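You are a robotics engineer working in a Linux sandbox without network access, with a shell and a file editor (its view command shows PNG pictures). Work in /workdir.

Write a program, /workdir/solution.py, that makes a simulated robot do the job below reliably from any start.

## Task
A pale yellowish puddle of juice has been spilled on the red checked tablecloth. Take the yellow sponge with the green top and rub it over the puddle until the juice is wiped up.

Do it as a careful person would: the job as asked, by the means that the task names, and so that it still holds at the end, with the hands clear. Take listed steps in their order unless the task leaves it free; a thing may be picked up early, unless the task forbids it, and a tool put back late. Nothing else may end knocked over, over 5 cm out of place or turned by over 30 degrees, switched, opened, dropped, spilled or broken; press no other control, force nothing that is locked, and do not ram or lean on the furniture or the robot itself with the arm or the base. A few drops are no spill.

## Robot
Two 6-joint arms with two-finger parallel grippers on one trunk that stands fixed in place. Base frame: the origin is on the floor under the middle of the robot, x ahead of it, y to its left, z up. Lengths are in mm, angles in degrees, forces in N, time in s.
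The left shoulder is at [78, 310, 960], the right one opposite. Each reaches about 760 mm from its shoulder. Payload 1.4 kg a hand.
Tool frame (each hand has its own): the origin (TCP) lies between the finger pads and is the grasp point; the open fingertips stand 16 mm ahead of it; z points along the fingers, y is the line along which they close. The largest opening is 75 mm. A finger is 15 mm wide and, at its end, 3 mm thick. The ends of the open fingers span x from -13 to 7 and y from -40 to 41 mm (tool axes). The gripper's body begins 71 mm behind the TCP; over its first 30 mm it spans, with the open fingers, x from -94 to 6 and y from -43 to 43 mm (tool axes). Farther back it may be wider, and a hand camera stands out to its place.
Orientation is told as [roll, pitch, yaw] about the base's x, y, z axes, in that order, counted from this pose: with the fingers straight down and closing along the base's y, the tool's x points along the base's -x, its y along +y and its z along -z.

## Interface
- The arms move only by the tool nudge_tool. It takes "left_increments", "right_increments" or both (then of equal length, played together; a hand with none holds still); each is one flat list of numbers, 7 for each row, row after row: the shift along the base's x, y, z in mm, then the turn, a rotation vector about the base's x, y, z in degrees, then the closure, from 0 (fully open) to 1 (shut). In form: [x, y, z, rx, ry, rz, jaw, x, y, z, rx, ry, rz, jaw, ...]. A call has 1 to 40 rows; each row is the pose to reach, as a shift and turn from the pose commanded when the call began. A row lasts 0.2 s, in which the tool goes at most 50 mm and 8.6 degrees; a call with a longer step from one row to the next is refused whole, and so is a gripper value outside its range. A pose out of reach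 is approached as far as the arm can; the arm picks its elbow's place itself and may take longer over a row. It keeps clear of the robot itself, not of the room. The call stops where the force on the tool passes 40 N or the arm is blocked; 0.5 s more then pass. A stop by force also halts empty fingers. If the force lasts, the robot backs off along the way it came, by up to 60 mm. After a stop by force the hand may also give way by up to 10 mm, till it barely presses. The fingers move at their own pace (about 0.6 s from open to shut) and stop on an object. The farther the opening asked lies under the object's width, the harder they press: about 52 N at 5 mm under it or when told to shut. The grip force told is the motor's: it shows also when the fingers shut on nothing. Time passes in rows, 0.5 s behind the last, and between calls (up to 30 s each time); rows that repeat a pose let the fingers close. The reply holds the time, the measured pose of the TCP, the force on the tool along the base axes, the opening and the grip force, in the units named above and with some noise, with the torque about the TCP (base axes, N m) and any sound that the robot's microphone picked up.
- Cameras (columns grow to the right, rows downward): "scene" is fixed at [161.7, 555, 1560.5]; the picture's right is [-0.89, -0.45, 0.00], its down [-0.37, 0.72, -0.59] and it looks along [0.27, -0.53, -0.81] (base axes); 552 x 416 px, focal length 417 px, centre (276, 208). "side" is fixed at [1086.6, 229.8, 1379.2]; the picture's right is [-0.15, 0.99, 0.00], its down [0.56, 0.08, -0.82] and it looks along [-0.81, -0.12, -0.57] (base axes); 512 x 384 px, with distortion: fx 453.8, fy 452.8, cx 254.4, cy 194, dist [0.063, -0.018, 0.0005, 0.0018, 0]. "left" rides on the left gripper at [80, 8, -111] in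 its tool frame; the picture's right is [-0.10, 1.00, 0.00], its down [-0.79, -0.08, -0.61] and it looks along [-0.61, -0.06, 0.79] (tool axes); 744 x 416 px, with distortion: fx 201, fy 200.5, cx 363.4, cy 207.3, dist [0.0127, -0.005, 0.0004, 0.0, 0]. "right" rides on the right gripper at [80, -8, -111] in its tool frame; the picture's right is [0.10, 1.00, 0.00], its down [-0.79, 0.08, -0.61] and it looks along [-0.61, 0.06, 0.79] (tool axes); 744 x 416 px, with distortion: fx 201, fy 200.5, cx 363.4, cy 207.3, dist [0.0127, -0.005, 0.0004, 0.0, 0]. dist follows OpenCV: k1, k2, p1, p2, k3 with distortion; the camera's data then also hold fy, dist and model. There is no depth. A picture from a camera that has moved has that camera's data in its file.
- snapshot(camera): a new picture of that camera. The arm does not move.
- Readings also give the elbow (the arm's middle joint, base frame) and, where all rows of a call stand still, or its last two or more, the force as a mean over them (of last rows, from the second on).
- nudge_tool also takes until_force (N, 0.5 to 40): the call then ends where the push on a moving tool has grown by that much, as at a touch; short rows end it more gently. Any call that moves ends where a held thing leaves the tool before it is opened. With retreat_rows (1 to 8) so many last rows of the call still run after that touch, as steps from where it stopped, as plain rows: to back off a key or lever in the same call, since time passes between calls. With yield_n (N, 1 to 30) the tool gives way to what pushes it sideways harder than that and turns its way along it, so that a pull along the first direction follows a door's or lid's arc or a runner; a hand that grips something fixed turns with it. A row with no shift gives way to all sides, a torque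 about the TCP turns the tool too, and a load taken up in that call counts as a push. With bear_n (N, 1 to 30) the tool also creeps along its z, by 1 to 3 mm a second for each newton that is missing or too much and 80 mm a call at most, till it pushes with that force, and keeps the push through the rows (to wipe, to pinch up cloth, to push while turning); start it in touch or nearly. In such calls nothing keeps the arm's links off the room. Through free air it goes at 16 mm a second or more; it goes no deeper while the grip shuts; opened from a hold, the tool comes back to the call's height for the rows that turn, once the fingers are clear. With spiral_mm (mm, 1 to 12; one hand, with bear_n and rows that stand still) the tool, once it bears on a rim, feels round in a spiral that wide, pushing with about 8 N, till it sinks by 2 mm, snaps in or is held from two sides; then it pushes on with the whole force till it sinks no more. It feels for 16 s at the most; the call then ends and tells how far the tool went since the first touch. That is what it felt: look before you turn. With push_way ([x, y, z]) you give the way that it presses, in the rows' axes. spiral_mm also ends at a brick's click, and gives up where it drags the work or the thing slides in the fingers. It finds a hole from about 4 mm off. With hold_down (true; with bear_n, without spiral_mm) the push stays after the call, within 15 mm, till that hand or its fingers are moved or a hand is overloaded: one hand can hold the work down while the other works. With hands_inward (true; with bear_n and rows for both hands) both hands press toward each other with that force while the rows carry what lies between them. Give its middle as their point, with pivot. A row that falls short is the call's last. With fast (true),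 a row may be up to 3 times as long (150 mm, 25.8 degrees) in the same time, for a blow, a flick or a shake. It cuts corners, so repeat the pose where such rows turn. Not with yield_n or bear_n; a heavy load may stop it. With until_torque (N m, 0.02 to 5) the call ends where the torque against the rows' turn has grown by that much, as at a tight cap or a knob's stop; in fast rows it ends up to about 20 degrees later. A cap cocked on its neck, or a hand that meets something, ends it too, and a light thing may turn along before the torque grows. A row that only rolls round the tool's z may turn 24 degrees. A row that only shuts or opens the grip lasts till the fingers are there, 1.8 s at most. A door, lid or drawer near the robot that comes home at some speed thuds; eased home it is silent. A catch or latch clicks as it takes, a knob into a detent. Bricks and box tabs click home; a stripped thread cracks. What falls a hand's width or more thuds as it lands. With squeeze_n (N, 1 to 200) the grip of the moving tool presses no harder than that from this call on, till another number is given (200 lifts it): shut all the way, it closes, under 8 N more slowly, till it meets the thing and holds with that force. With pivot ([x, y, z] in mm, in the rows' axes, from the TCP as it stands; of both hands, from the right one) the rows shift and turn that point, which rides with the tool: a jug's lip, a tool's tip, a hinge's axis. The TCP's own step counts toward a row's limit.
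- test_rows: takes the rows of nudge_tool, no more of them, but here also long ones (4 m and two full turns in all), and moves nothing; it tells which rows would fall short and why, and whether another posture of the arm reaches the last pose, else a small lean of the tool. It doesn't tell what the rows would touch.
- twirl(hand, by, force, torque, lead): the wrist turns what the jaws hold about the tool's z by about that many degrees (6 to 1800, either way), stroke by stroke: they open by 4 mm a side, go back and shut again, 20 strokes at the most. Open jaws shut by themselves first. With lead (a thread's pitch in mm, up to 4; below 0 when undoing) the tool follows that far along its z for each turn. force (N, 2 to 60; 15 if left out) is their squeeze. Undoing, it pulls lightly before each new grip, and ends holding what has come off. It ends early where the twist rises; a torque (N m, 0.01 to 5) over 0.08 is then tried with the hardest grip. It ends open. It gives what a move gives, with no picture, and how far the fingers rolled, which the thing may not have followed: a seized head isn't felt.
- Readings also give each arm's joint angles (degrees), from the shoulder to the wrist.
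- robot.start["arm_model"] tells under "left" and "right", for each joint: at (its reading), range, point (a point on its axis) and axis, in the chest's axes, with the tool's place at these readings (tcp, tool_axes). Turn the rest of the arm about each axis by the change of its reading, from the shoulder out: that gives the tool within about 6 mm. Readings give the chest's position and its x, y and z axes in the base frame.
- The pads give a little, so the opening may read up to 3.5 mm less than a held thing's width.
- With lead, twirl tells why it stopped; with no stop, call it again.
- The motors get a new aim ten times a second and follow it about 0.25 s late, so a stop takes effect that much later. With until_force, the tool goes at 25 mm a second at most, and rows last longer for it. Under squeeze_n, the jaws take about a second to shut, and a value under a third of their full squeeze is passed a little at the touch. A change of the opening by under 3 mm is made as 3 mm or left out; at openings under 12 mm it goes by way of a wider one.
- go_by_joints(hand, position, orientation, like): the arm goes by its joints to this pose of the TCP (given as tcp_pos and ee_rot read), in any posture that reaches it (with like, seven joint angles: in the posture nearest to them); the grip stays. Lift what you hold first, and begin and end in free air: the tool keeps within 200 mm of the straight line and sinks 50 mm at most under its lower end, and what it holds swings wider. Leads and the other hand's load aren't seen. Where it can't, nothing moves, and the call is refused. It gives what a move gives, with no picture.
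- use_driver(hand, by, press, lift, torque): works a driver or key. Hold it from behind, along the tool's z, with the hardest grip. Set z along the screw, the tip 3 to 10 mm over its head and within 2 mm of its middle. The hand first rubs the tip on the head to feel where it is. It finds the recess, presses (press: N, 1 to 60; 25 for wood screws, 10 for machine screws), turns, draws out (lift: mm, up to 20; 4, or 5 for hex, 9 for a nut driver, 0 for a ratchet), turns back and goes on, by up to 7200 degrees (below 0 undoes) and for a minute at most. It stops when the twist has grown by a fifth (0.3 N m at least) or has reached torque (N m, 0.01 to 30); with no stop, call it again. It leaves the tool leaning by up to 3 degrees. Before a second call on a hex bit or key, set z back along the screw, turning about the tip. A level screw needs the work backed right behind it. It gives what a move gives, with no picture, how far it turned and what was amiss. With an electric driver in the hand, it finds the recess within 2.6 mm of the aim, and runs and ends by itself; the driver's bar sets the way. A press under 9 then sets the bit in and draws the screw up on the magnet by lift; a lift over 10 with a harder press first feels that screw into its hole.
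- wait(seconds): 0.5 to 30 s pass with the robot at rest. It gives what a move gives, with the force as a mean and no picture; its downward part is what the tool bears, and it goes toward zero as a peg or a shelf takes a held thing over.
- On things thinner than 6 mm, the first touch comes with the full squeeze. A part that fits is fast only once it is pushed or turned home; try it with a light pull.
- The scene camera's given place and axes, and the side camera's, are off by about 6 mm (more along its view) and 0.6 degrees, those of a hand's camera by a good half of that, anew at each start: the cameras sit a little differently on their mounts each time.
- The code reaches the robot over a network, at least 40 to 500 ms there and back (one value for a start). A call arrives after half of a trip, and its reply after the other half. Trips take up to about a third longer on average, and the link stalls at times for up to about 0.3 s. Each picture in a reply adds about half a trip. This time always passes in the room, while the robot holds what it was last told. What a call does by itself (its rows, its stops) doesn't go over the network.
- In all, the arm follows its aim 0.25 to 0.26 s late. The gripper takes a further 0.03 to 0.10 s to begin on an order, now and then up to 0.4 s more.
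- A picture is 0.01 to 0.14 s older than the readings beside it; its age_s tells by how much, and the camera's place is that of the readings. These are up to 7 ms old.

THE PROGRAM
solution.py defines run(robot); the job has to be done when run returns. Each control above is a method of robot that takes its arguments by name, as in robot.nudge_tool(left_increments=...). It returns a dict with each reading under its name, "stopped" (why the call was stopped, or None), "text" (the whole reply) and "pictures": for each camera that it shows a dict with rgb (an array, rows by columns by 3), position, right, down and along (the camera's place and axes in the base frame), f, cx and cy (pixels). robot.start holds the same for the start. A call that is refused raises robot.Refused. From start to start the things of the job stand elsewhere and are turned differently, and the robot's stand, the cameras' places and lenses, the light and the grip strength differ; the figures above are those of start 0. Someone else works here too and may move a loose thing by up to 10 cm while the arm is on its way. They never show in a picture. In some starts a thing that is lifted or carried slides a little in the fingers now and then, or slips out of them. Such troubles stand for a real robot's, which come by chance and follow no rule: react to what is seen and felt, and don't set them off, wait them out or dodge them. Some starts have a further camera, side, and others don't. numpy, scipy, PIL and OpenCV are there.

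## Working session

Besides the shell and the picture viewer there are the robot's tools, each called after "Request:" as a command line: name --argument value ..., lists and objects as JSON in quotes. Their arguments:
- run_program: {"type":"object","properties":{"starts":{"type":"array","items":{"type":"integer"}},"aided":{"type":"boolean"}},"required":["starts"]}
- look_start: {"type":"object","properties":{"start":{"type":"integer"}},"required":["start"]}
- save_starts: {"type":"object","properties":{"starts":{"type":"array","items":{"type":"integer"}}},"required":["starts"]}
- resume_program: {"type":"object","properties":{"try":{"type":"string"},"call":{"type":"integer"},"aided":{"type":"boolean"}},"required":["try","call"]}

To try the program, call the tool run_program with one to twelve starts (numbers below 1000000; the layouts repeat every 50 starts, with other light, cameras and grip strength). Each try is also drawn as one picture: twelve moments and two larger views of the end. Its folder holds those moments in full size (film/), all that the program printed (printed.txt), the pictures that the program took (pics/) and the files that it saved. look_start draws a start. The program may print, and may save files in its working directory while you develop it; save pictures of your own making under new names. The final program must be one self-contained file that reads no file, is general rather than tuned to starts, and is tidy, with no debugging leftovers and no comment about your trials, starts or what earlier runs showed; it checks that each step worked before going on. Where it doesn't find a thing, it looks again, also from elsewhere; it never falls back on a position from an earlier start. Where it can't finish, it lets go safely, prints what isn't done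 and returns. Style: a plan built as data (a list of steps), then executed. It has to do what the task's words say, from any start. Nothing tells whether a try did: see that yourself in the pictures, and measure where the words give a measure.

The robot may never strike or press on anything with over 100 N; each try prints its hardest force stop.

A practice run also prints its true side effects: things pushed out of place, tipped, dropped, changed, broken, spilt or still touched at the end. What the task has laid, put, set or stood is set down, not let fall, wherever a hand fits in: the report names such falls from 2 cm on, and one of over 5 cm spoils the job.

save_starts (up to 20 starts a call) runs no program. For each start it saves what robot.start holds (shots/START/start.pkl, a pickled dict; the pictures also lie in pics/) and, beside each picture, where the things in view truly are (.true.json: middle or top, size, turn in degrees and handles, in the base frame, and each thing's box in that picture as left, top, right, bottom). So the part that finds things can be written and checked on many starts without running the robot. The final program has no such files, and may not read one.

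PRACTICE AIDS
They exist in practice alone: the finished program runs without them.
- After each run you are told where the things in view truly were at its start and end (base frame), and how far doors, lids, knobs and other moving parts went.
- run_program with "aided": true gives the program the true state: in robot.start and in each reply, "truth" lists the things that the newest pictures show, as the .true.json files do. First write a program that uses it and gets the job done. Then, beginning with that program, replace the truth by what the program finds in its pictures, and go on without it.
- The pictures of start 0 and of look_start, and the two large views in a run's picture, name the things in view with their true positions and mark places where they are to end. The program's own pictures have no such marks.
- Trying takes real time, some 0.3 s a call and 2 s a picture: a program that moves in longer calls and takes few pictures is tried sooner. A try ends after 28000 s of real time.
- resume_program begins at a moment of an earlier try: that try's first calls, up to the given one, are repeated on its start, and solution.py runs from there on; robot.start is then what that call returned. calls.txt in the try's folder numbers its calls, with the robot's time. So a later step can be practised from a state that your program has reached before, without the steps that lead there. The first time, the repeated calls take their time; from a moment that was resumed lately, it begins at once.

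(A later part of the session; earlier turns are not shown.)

Request:
run_program --starts '[777838,757480,607408,506100,422046,309519,414912,149121,506943,875497,826172,208433]'

```text
start 777838: the program ran to its end; ended at 259 s after 134 calls; force stops 0; side effects: none; picture: runs/057_start777838/film.png
truly, at the start (base frame, mm): sponge middle [540.0, 197.0, 776.0]; ginger slice middle [699.0, 169.0, 768.0], turned -20.0 degrees; ginger slice middle [704.0, 197.0, 773.0], turned -170.0 degrees; ginger slice middle [702.0, 198.0, 768.0], turned -90.0 degrees; candle middle [690.0, 315.0, 782.0], turned -90.0 degrees; white saucer middle [715.0, 180.0, 769.0], turned -90.0 degrees; turmeric slice middle [702.0, 70.0, 768.0], turned 120.0 degrees; ginger slice middle [727.0, 159.0, 767.0], turned 50.0 degrees; ginger slice middle [733.0, 190.0, 768.0], turned 120.0 degrees; turmeric slice middle [697.0, 36.0, 767.0], turned 50.0 degrees; turmeric slice middle [719.0, 53.0, 773.0], turned -170.0 degrees; blue saucer middle [715.0, 45.0, 769.0], turned -90.0 degrees; turmeric slice middle [718.0, 50.0, 768.0], turned -90.0 degrees; turmeric slice middle [726.0, 28.0, 769.0], turned -20.0 degrees
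truly, at the end (base frame, mm): sponge middle [539.0, 199.0, 776.0]; white lid middle [705.0, -435.0, 875.0], turned -90.0 degrees; empty jar middle [705.0, -435.0, 819.0], turned -90.0 degrees; turmeric root middle [698.0, -331.0, 768.0], turned -90.0 degrees
Done: the juice is wiped up and the sponge is laid down

start 757480: the program ran to its end; ended at 140 s after 76 calls; force stops 0; side effects: none; picture: runs/057_start757480/film.png
truly, at the start (base frame, mm): sponge middle [456.0, 169.0, 776.0]; ginger slice middle [699.0, 219.0, 768.0], turned -20.0 degrees; ginger slice middle [704.0, 247.0, 773.0], turned -170.0 degrees; ginger slice middle [702.0, 248.0, 768.0], turned -90.0 degrees; turmeric slice middle [702.0, 120.0, 768.0], turned 120.0 degrees; turmeric slice middle [697.0, 86.0, 767.0], turned 50.0 degrees; white saucer middle [715.0, 230.0, 769.0], turned -90.0 degrees; candle middle [690.0, 365.0, 782.0], turned -90.0 degrees; chilli middle [709.0, -101.0, 764.0], turned -90.0 degrees; turmeric slice middle [719.0, 103.0, 773.0], turned -170.0 degrees; ginger slice middle [727.0, 209.0, 767.0], turned 50.0 degrees; chilli middle [709.0, -73.0, 763.0], turned -95.0 degrees; chilli middle [708.0, -135.0, 763.0], turned -89.0 degrees; chilli middle [708.0, -34.0, 763.0], turned -93.0 degrees; blue saucer middle [715.0, 95.0, 769.0], turned -90.0 degrees; turmeric slice middle [718.0, 100.0, 768.0], turned -90.0 degrees
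truly, at the end (base frame, mm): sponge middle [450.0, 160.0, 776.0]; white lid middle [705.0, -385.0, 875.0], turned -90.0 degrees; empty jar middle [705.0, -385.0, 819.0], turned -90.0 degrees
Done: the juice is wiped up and the sponge is laid down

start 607408: the program ran to its end; ended at 114 s after 71 calls; force stops 0; side effects: none; picture: runs/057_start607408/film.png
truly, at the start (base frame, mm): sponge middle [502.0, 71.0, 776.0]; chilli middle [658.0, -185.0, 763.0], turned -89.0 degrees; ginger slice middle [649.0, 169.0, 768.0], turned -20.0 degrees; chilli middle [659.0, -151.0, 764.0], turned -90.0 degrees; turmeric root middle [659.0, -284.0, 768.0], turned -90.0 degrees; turmeric slice middle [652.0, 70.0, 768.0], turned 120.0 degrees; turmeric slice middle [647.0, 36.0, 767.0], turned 50.0 degrees; turmeric root middle [648.0, -331.0, 768.0], turned -90.0 degrees; ginger slice middle [654.0, 197.0, 773.0], turned -170.0 degrees; chilli middle [659.0, -123.0, 763.0], turned -95.0 degrees; ginger slice middle [652.0, 198.0, 768.0], turned -90.0 degrees; chilli middle [658.0, -84.0, 763.0], turned -93.0 degrees; turmeric slice middle [669.0, 53.0, 773.0], turned -170.0 degrees; white saucer middle [665.0, 180.0, 769.0], turned -90.0 degrees; white lid middle [655.0, -435.0, 875.0], turned -90.0 degrees; blue saucer middle [665.0, 45.0, 769.0], turned -90.0 degrees
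truly, at the end (base frame, mm): sponge middle [496.0, 68.0, 776.0]; white lid middle [655.0, -435.0, 875.0], turned -90.0 degrees; empty jar middle [655.0, -435.0, 819.0], turned -90.0 degrees; turmeric root middle [648.0, -331.0, 768.0], turned -90.0 degrees; turmeric root middle [659.0, -284.0, 768.0], turned -90.0 degrees; lemon wedge middle [671.0, 531.0, 770.0], turned -85.0 degrees; lemon wedge middle [672.0, 577.0, 770.0], turned -98.0 degrees
Done: the juice is wiped up and the sponge is laid down

start 506100: the program ran to its end; ended at 108 s after 71 calls; force stops 0; side effects: none; picture: runs/057_start506100/film.png
truly, at the start (base frame, mm): sponge middle [524.0, 10.0, 776.0]
truly, at the end (base frame, mm): sponge middle [521.0, 7.0, 776.0]; white lid middle [705.0, -435.0, 875.0], turned -90.0 degrees; empty jar middle [705.0, -435.0, 819.0], turned -90.0 degrees; turmeric root middle [698.0, -331.0, 768.0], turned -90.0 degrees
Done: the juice is wiped up and the sponge is laid down

start 422046: the program ran to its end; ended at 254 s after 132 calls; force stops 0; side effects: none; picture: runs/057_start422046/film.png
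truly, at the start (base frame, mm): sponge middle [548.0, 240.0, 776.0]; chilli middle [708.0, -135.0, 763.0], turned -89.0 degrees; chilli middle [709.0, -101.0, 764.0], turned -90.0 degrees; chilli middle [709.0, -73.0, 763.0], turned -95.0 degrees; chilli middle [708.0, -34.0, 763.0], turned -93.0 degrees; turmeric root middle [709.0, -234.0, 768.0], turned -90.0 degrees; chilli middle [709.0, -3.0, 764.0], turned -90.0 degrees
truly, at the end (base frame, mm): sponge middle [544.0, 239.0, 776.0]; white lid middle [705.0, -385.0, 875.0], turned -90.0 degrees; empty jar middle [705.0, -385.0, 819.0], turned -90.0 degrees
Done: the juice is wiped up and the sponge is laid down

start 309519: the program ran to its end; ended at 118 s after 77 calls; force stops 0; side effects: none; picture: runs/057_start309519/film.png
truly, at the start (base frame, mm): sponge middle [457.0, 66.0, 776.0]; chilli middle [658.0, -135.0, 763.0], turned -89.0 degrees; chilli middle [659.0, -101.0, 764.0], turned -90.0 degrees; turmeric root middle [659.0, -234.0, 768.0], turned -90.0 degrees; chilli middle [659.0, -73.0, 763.0], turned -95.0 degrees; turmeric root middle [648.0, -281.0, 768.0], turned -90.0 degrees; chilli middle [658.0, -34.0, 763.0], turned -93.0 degrees; white lid middle [655.0, -385.0, 875.0], turned -90.0 degrees; candle middle [640.0, 365.0, 782.0], turned -90.0 degrees; chilli middle [659.0, -3.0, 764.0], turned -90.0 degrees
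truly, at the end (base frame, mm): sponge middle [458.0, 65.0, 776.0]; white lid middle [655.0, -385.0, 875.0], turned -90.0 degrees; empty jar middle [655.0, -385.0, 819.0], turned -90.0 degrees; turmeric root middle [648.0, -281.0, 768.0], turned -90.0 degrees; measuring jug middle [705.0, -500.0, 818.0], turned -30.0 degrees; candle middle [640.0, 365.0, 782.0], turned -90.0 degrees; turmeric root middle [659.0, -234.0, 768.0], turned -90.0 degrees; lemon wedge middle [671.0, 581.0, 770.0], turned -85.0 degrees
Done: the juice is wiped up and the sponge is laid down

start 414912: the program ran to its end; ended at 243 s after 135 calls; force stops 0; side effects: none; picture: runs/057_start414912/film.png
truly, at the start (base frame, mm): sponge middle [547.0, 277.0, 776.0]
truly, at the end (base frame, mm): sponge middle [543.0, 277.0, 776.0]; white lid middle [705.0, -335.0, 875.0], turned -90.0 degrees; empty jar middle [705.0, -335.0, 819.0], turned -90.0 degrees
Done: the juice is wiped up and the sponge is laid down

start 149121: the program ran to its end; ended at 220 s after 130 calls; force stops 0; side effects: none; picture: runs/057_start149121/film.png
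truly, at the start (base frame, mm): sponge middle [461.0, 384.0, 776.0]
truly, at the end (base frame, mm): sponge middle [457.0, 382.0, 776.0]; white lid middle [705.0, -335.0, 875.0], turned -90.0 degrees; empty jar middle [705.0, -335.0, 819.0], turned -90.0 degrees
Done: the juice is wiped up and the sponge is laid down

start 506943: the program ran to its end; ended at 228 s after 133 calls; force stops 0; side effects: none; picture: runs/057_start506943/film.png
truly, at the start (base frame, mm): sponge middle [559.0, -4.0, 776.0]; chilli middle [708.0, -185.0, 763.0], turned -89.0 degrees; chilli middle [709.0, -151.0, 764.0], turned -90.0 degrees; turmeric root middle [709.0, -284.0, 768.0], turned -90.0 degrees; turmeric root middle [698.0, -331.0, 768.0], turned -90.0 degrees; chilli middle [709.0, -123.0, 763.0], turned -95.0 degrees; chilli middle [708.0, -84.0, 763.0], turned -93.0 degrees; white lid middle [705.0, -435.0, 875.0], turned -90.0 degrees
truly, at the end (base frame, mm): sponge middle [554.0, -2.0, 776.0]; white lid middle [705.0, -435.0, 875.0], turned -90.0 degrees; empty jar middle [705.0, -435.0, 819.0], turned -90.0 degrees; turmeric root middle [698.0, -331.0, 768.0], turned -90.0 degrees
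Done: the juice is wiped up and the sponge is laid down

start 875497: the program ran to its end; ended at 121 s after 71 calls; force stops 0; side effects: none; picture: runs/057_start875497/film.png
truly, at the start (base frame, mm): sponge middle [438.0, 76.0, 776.0]; chilli middle [708.0, -135.0, 763.0], turned -89.0 degrees; chilli middle [709.0, -101.0, 764.0], turned -90.0 degrees; chilli middle [709.0, -73.0, 763.0], turned -95.0 degrees; chilli middle [708.0, -34.0, 763.0], turned -93.0 degrees; chilli middle [709.0, -3.0, 764.0], turned -90.0 degrees
truly, at the end (base frame, mm): sponge middle [433.0, 71.0, 776.0]; white lid middle [705.0, -385.0, 875.0], turned -90.0 degrees; empty jar middle [705.0, -385.0, 819.0], turned -90.0 degrees
Done: the juice is wiped up and the sponge is laid down

start 826172: the program ran to its end; ended at 238 s after 133 calls; force stops 0; side effects: none; picture: runs/057_start826172/film.png
truly, at the start (base frame, mm): sponge middle [445.0, 164.0, 776.0]
truly, at the end (base frame, mm): sponge middle [439.0, 167.0, 776.0]; white lid middle [705.0, -385.0, 875.0], turned -90.0 degrees; empty jar middle [705.0, -385.0, 819.0], turned -90.0 degrees
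Done: the juice is wiped up and the sponge is laid down

start 208433: the program ran to its end; ended at 321 s after 157 calls; force stops 0; side effects: none; picture: runs/057_start208433/film.png
truly, at the start (base frame, mm): sponge middle [604.0, 181.0, 776.0]; turmeric slice middle [702.0, 170.0, 768.0], turned 120.0 degrees; turmeric slice middle [697.0, 136.0, 767.0], turned 50.0 degrees; ginger slice middle [699.0, 269.0, 768.0], turned -20.0 degrees; ginger slice middle [704.0, 298.0, 773.0], turned -170.0 degrees; ginger slice middle [702.0, 298.0, 768.0], turned -90.0 degrees; turmeric slice middle [719.0, 153.0, 773.0], turned -170.0 degrees; blue saucer middle [715.0, 145.0, 769.0], turned -90.0 degrees; turmeric slice middle [717.0, 150.0, 768.0], turned -90.0 degrees; white saucer middle [715.0, 280.0, 769.0], turned -90.0 degrees; ginger slice middle [727.0, 259.0, 767.0], turned 50.0 degrees; turmeric slice middle [726.0, 128.0, 769.0], turned -20.0 degrees; chilli middle [708.0, -85.0, 763.0], turned -89.0 degrees; chilli middle [709.0, 47.0, 764.0], turned -90.0 degrees; chilli middle [709.0, -51.0, 764.0], turned -90.0 degrees; ginger slice middle [733.0, 290.0, 768.0], turned 120.0 degrees
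truly, at the end (base frame, mm): sponge middle [591.0, 269.0, 776.0]; white lid middle [705.0, -335.0, 875.0], turned -90.0 degrees; empty jar middle [705.0, -335.0, 819.0], turned -90.0 degrees
Done: the juice is wiped up and the sponge is laid down
```

```bash
cd /workdir && cp solution.py final_candidate_7.py && python3 t12.py 057 && cp m.png m12.png
```

```text
(no output)
```

View /workdir/m12.png

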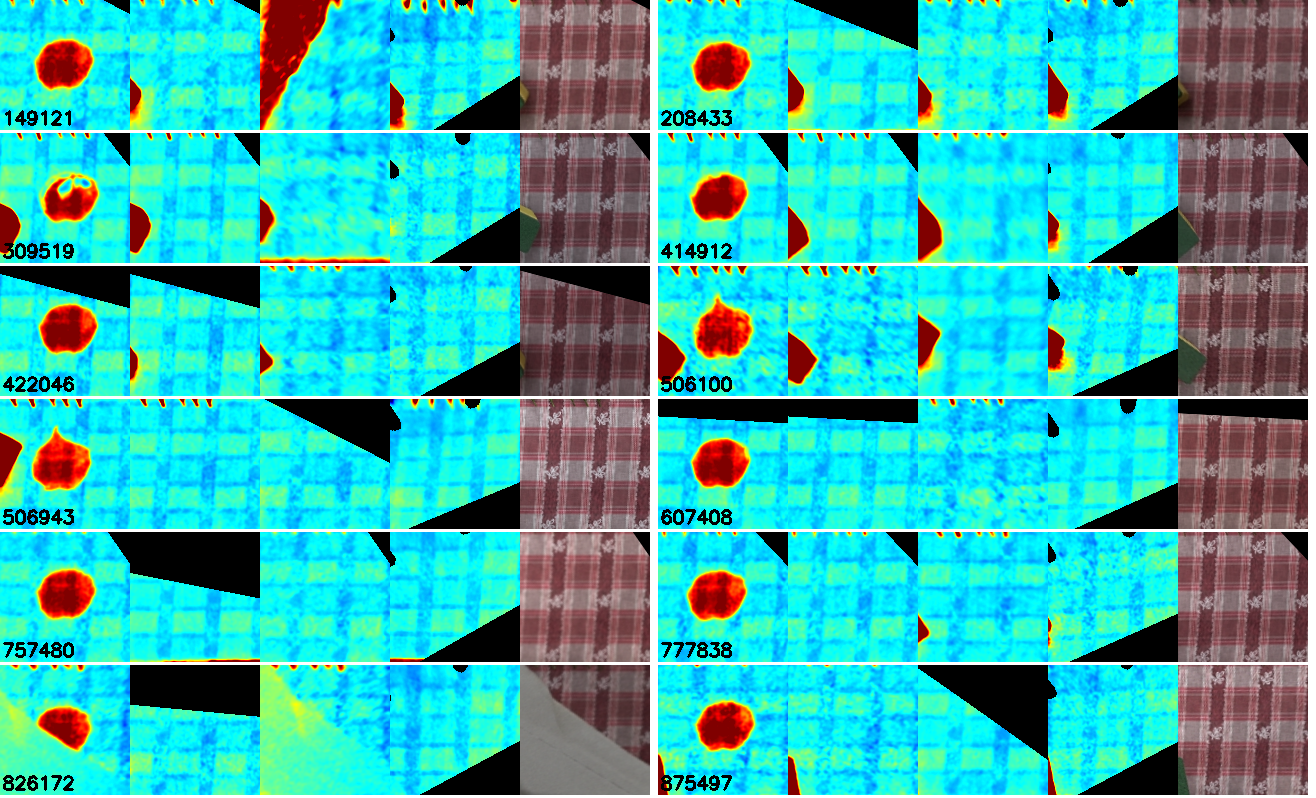

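Request:
run_program --starts '[577799,750357,486789,134918,853751,700090,285267,575436,816144,79227]'

```text
start 577799: the program ran to its end; ended at 224 s after 131 calls; force stops 0; side effects: none; picture: runs/058_start577799/film.png
truly, at the start (base frame, mm): sponge middle [519.0, 134.0, 776.0]; ginger slice middle [649.0, 169.0, 768.0], turned -20.0 degrees; ginger slice middle [654.0, 197.0, 773.0], turned -170.0 degrees; ginger slice middle [652.0, 198.0, 768.0], turned -90.0 degrees; white saucer middle [665.0, 180.0, 769.0], turned -90.0 degrees; turmeric slice middle [652.0, 70.0, 768.0], turned 120.0 degrees; candle middle [640.0, 315.0, 782.0], turned -90.0 degrees; turmeric slice middle [647.0, 36.0, 767.0], turned 50.0 degrees; ginger slice middle [677.0, 159.0, 767.0], turned 50.0 degrees; ginger slice middle [683.0, 190.0, 768.0], turned 120.0 degrees; turmeric slice middle [669.0, 53.0, 773.0], turned -170.0 degrees; blue saucer middle [665.0, 45.0, 769.0], turned -90.0 degrees; turmeric slice middle [668.0, 50.0, 768.0], turned -90.0 degrees; turmeric slice middle [676.0, 28.0, 769.0], turned -20.0 degrees; chilli middle [659.0, -53.0, 764.0], turned -90.0 degrees; chilli middle [658.0, -84.0, 763.0], turned -93.0 degrees
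truly, at the end (base frame, mm): sponge middle [511.0, 136.0, 776.0]; white lid middle [655.0, -435.0, 875.0], turned -90.0 degrees; empty jar middle [655.0, -435.0, 819.0], turned -90.0 degrees; turmeric root middle [648.0, -331.0, 768.0], turned -90.0 degrees; turmeric root middle [659.0, -284.0, 768.0], turned -90.0 degrees; lemon wedge middle [671.0, 531.0, 770.0], turned -85.0 degrees
Done: the juice is wiped up and the sponge is laid down

start 750357: the program ran to its end; ended at 226 s after 135 calls; force stops 0; side effects: none; picture: runs/058_start750357/film.png
truly, at the start (base frame, mm): sponge middle [642.0, 13.0, 776.0]
truly, at the end (base frame, mm): sponge middle [638.0, 14.0, 776.0]
Done: the juice is wiped up and the sponge is laid down

start 486789: the program ran to its end; ended at 266 s after 134 calls; force stops 0; side effects: none; picture: runs/058_start486789/film.png
truly, at the start (base frame, mm): sponge middle [555.0, 247.0, 776.0]
truly, at the end (base frame, mm): sponge middle [552.0, 246.0, 776.0]; white lid middle [705.0, -335.0, 875.0], turned -90.0 degrees; empty jar middle [705.0, -335.0, 819.0], turned -90.0 degrees
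Done: the juice is wiped up and the sponge is laid down

start 134918: the program ran to its end; ended at 224 s after 131 calls; force stops 0; side effects: none; picture: runs/058_start134918/film.png
truly, at the start (base frame, mm): sponge middle [501.0, 273.0, 776.0]
truly, at the end (base frame, mm): sponge middle [494.0, 272.0, 776.0]; empty jar middle [705.0, -385.0, 819.0], turned -90.0 degrees
Done: the juice is wiped up and the sponge is laid down

start 853751: the program ran to its end; ended at 225 s after 131 calls; force stops 0; side effects: none; picture: runs/058_start853751/film.png
truly, at the start (base frame, mm): sponge middle [409.0, 221.0, 776.0]; ginger slice middle [649.0, 219.0, 768.0], turned -20.0 degrees; ginger slice middle [654.0, 247.0, 773.0], turned -170.0 degrees; ginger slice middle [652.0, 248.0, 768.0], turned -90.0 degrees; chilli middle [658.0, -34.0, 763.0], turned -93.0 degrees; chilli middle [659.0, -73.0, 763.0], turned -95.0 degrees; chilli middle [659.0, -101.0, 764.0], turned -90.0 degrees; white saucer middle [665.0, 230.0, 769.0], turned -90.0 degrees; turmeric slice middle [652.0, 120.0, 768.0], turned 120.0 degrees; candle middle [640.0, 365.0, 782.0], turned -90.0 degrees; chilli middle [658.0, -135.0, 763.0], turned -89.0 degrees; chilli middle [659.0, -3.0, 764.0], turned -90.0 degrees; turmeric slice middle [647.0, 86.0, 767.0], turned 50.0 degrees; ginger slice middle [677.0, 209.0, 767.0], turned 50.0 degrees; ginger slice middle [683.0, 240.0, 768.0], turned 120.0 degrees; turmeric slice middle [669.0, 103.0, 773.0], turned -170.0 degrees
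truly, at the end (base frame, mm): sponge middle [400.0, 221.0, 776.0]; white lid middle [655.0, -385.0, 875.0], turned -90.0 degrees; empty jar middle [655.0, -385.0, 819.0], turned -90.0 degrees; turmeric root middle [648.0, -281.0, 768.0], turned -90.0 degrees; candle middle [640.0, 365.0, 782.0], turned -90.0 degrees; measuring jug middle [705.0, -500.0, 818.0], turned -30.0 degrees; turmeric root middle [659.0, -234.0, 768.0], turned -90.0 degrees; lemon wedge middle [671.0, 581.0, 770.0], turned -85.0 degrees
Done: the juice is wiped up and the sponge is laid down

start 700090: the program ran to its end; ended at 136 s after 71 calls; force stops 0; side effects: none; picture: runs/058_start700090/film.png
truly, at the start (base frame, mm): sponge middle [481.0, 83.0, 776.0]; chilli middle [708.0, -185.0, 763.0], turned -89.0 degrees; chilli middle [709.0, -151.0, 764.0], turned -90.0 degrees; chilli middle [709.0, -123.0, 763.0], turned -95.0 degrees; chilli middle [708.0, -84.0, 763.0], turned -93.0 degrees; turmeric root middle [709.0, -284.0, 768.0], turned -90.0 degrees; lemon wedge middle [721.0, 531.0, 770.0], turned -85.0 degrees; chilli middle [709.0, -53.0, 764.0], turned -90.0 degrees; turmeric root middle [698.0, -331.0, 768.0], turned -90.0 degrees; lemon wedge middle [722.0, 577.0, 770.0], turned -98.0 degrees; candle middle [690.0, 315.0, 782.0], turned -90.0 degrees; steel plate middle [740.0, 555.0, 770.0], turned -90.0 degrees; white lid middle [705.0, -435.0, 875.0], turned -90.0 degrees; lemon wedge middle [752.0, 531.0, 771.0], turned -88.0 degrees; turmeric slice middle [697.0, 36.0, 767.0], turned 50.0 degrees
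truly, at the end (base frame, mm): sponge middle [476.0, 79.0, 776.0]; white lid middle [705.0, -435.0, 875.0], turned -90.0 degrees; empty jar middle [705.0, -435.0, 819.0], turned -90.0 degrees; turmeric root middle [698.0, -331.0, 768.0], turned -90.0 degrees
Done: the juice is wiped up and the sponge is laid down

start 285267: the program ran to its end; ended at 270 s after 136 calls; force stops 0; side effects: none; picture: runs/058_start285267/film.png
truly, at the start (base frame, mm): sponge middle [532.0, 196.0, 776.0]; chilli middle [659.0, -101.0, 764.0], turned -90.0 degrees; chilli middle [658.0, -34.0, 763.0], turned -93.0 degrees; chilli middle [659.0, -73.0, 763.0], turned -95.0 degrees; chilli middle [658.0, -135.0, 763.0], turned -89.0 degrees; chilli middle [659.0, -3.0, 764.0], turned -90.0 degrees; turmeric slice middle [647.0, 86.0, 767.0], turned 50.0 degrees; turmeric root middle [659.0, -234.0, 768.0], turned -90.0 degrees; turmeric slice middle [652.0, 120.0, 768.0], turned 120.0 degrees; blue saucer middle [665.0, 95.0, 769.0], turned -90.0 degrees; turmeric slice middle [676.0, 78.0, 769.0], turned -20.0 degrees; turmeric root middle [648.0, -281.0, 768.0], turned -90.0 degrees; turmeric slice middle [669.0, 103.0, 773.0], turned -170.0 degrees; turmeric slice middle [668.0, 100.0, 768.0], turned -90.0 degrees
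truly, at the end (base frame, mm): sponge middle [527.0, 194.0, 776.0]; white lid middle [655.0, -385.0, 875.0], turned -90.0 degrees; empty jar middle [655.0, -385.0, 819.0], turned -90.0 degrees; turmeric root middle [648.0, -281.0, 768.0], turned -90.0 degrees; measuring jug middle [705.0, -500.0, 818.0], turned -30.0 degrees; candle middle [640.0, 365.0, 782.0], turned -90.0 degrees; turmeric root middle [659.0, -234.0, 768.0], turned -90.0 degrees; lemon wedge middle [671.0, 581.0, 770.0], turned -85.0 degrees
Done: the juice is wiped up and the sponge is laid down

start 575436: the program ran to its end; ended at 232 s after 134 calls; force stops 0; side effects: none; picture: runs/058_start575436/film.png
truly, at the start (base frame, mm): sponge middle [512.0, 119.0, 776.0]; ginger slice middle [699.0, 169.0, 768.0], turned -20.0 degrees; ginger slice middle [704.0, 197.0, 773.0], turned -170.0 degrees; ginger slice middle [702.0, 198.0, 768.0], turned -90.0 degrees; candle middle [690.0, 315.0, 782.0], turned -90.0 degrees; white saucer middle [715.0, 180.0, 769.0], turned -90.0 degrees; turmeric slice middle [702.0, 70.0, 768.0], turned 120.0 degrees; turmeric slice middle [697.0, 36.0, 767.0], turned 50.0 degrees; chilli middle [708.0, -185.0, 763.0], turned -89.0 degrees; ginger slice middle [727.0, 159.0, 767.0], turned 50.0 degrees; chilli middle [709.0, -151.0, 764.0], turned -90.0 degrees; ginger slice middle [733.0, 190.0, 768.0], turned 120.0 degrees; chilli middle [709.0, -123.0, 763.0], turned -95.0 degrees; turmeric slice middle [719.0, 53.0, 773.0], turned -170.0 degrees; blue saucer middle [715.0, 45.0, 769.0], turned -90.0 degrees; turmeric root middle [709.0, -284.0, 768.0], turned -90.0 degrees
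truly, at the end (base frame, mm): sponge middle [506.0, 120.0, 776.0]; white lid middle [705.0, -435.0, 875.0], turned -90.0 degrees; empty jar middle [705.0, -435.0, 819.0], turned -90.0 degrees; turmeric root middle [698.0, -331.0, 768.0], turned -90.0 degrees
Done: the juice is wiped up and the sponge is laid down

start 816144: the program ran to its end; ended at 242 s after 140 calls; force stops 0; side effects: none; picture: runs/058_start816144/film.png
truly, at the start (base frame, mm): sponge middle [622.0, 288.0, 776.0]
truly, at the end (base frame, mm): sponge middle [619.0, 286.0, 776.0]
Done: the juice is wiped up and the sponge is laid down

start 79227: the program ran to its end; ended at 120 s after 74 calls; force stops 0; side effects: none; picture: runs/058_start79227/film.png
truly, at the start (base frame, mm): sponge middle [608.0, -22.0, 776.0]
truly, at the end (base frame, mm): sponge middle [603.0, -27.0, 776.0]
Done: the juice is wiped up and the sponge is laid down
```

```bash
cd /workdir && python3 t12.py 058 && cp m.png m12.png && python3 t14.py 058 && python3 -c "
import cv2,numpy as np
a,b=cv2.imread('m12.png'),cv2.imread('m.png'); w=max(a.shape[1],b.shape[1])
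cv2.imwrite('m12.png',np.vstack([np.pad(x,((0,6),(0,w-x.shape[1]),(0,0))) for x in(a,b)]))"; cmp solution.py runs/058_start79227/solution.py && echo same; grep -c -i -E "debug|trace|inject|imwrite|truth|open\(" solution.py
```

```text
same
0
```

View /workdir/m12.png

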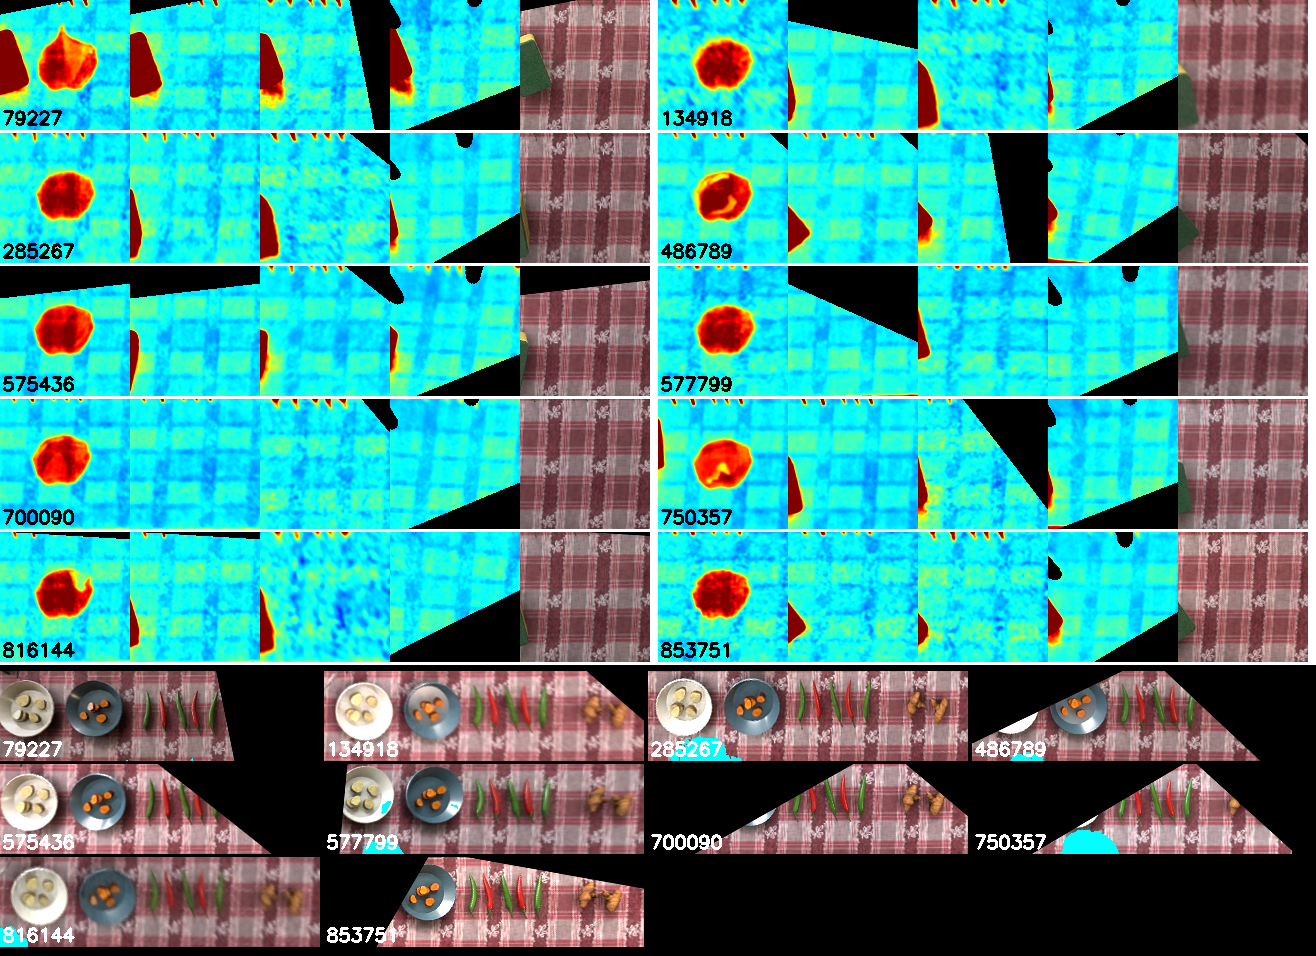

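View /workdir/runs/058_start816144/film.png

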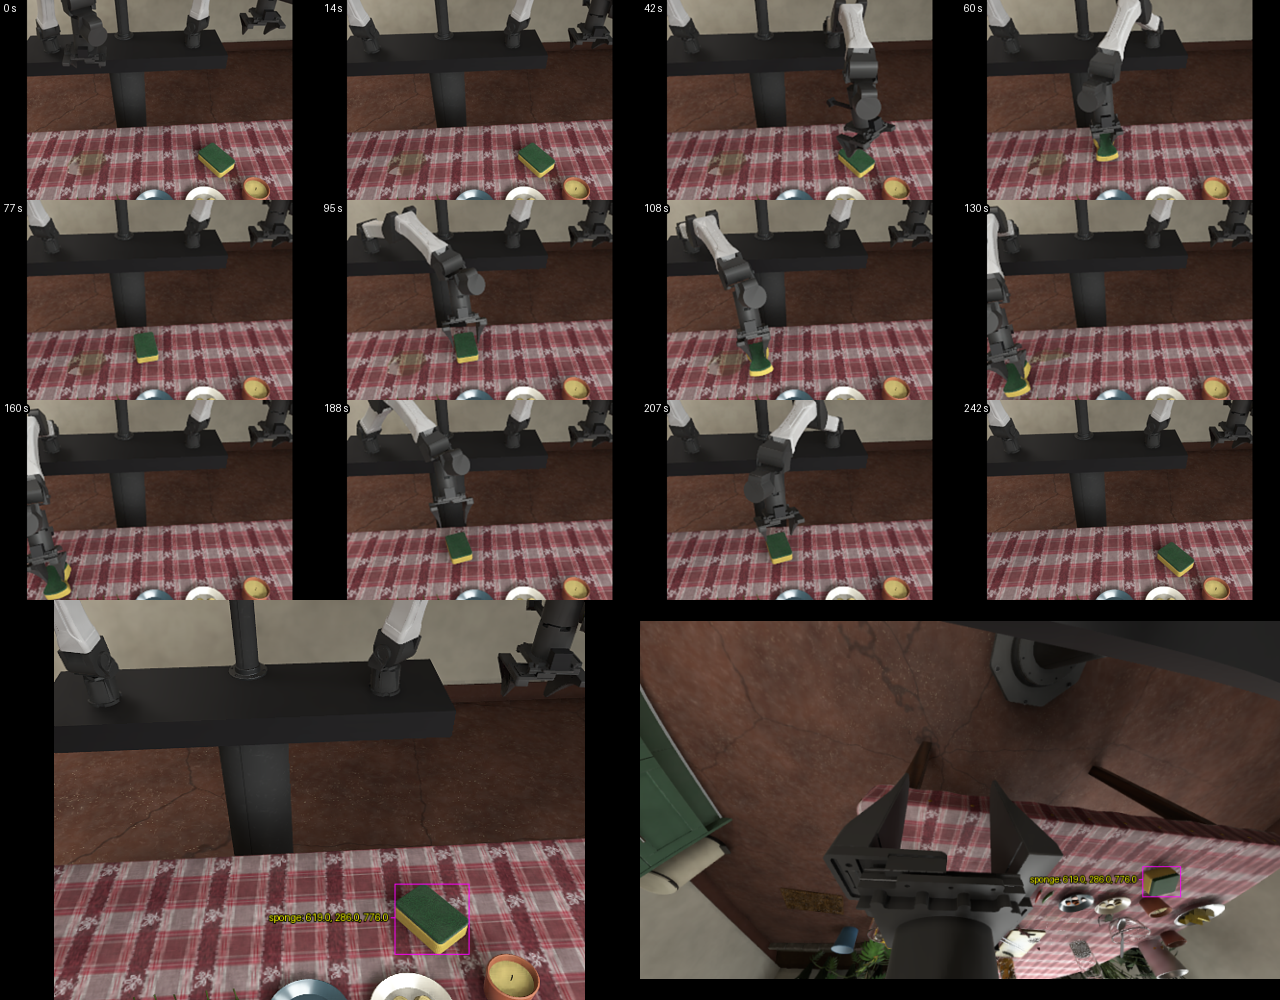

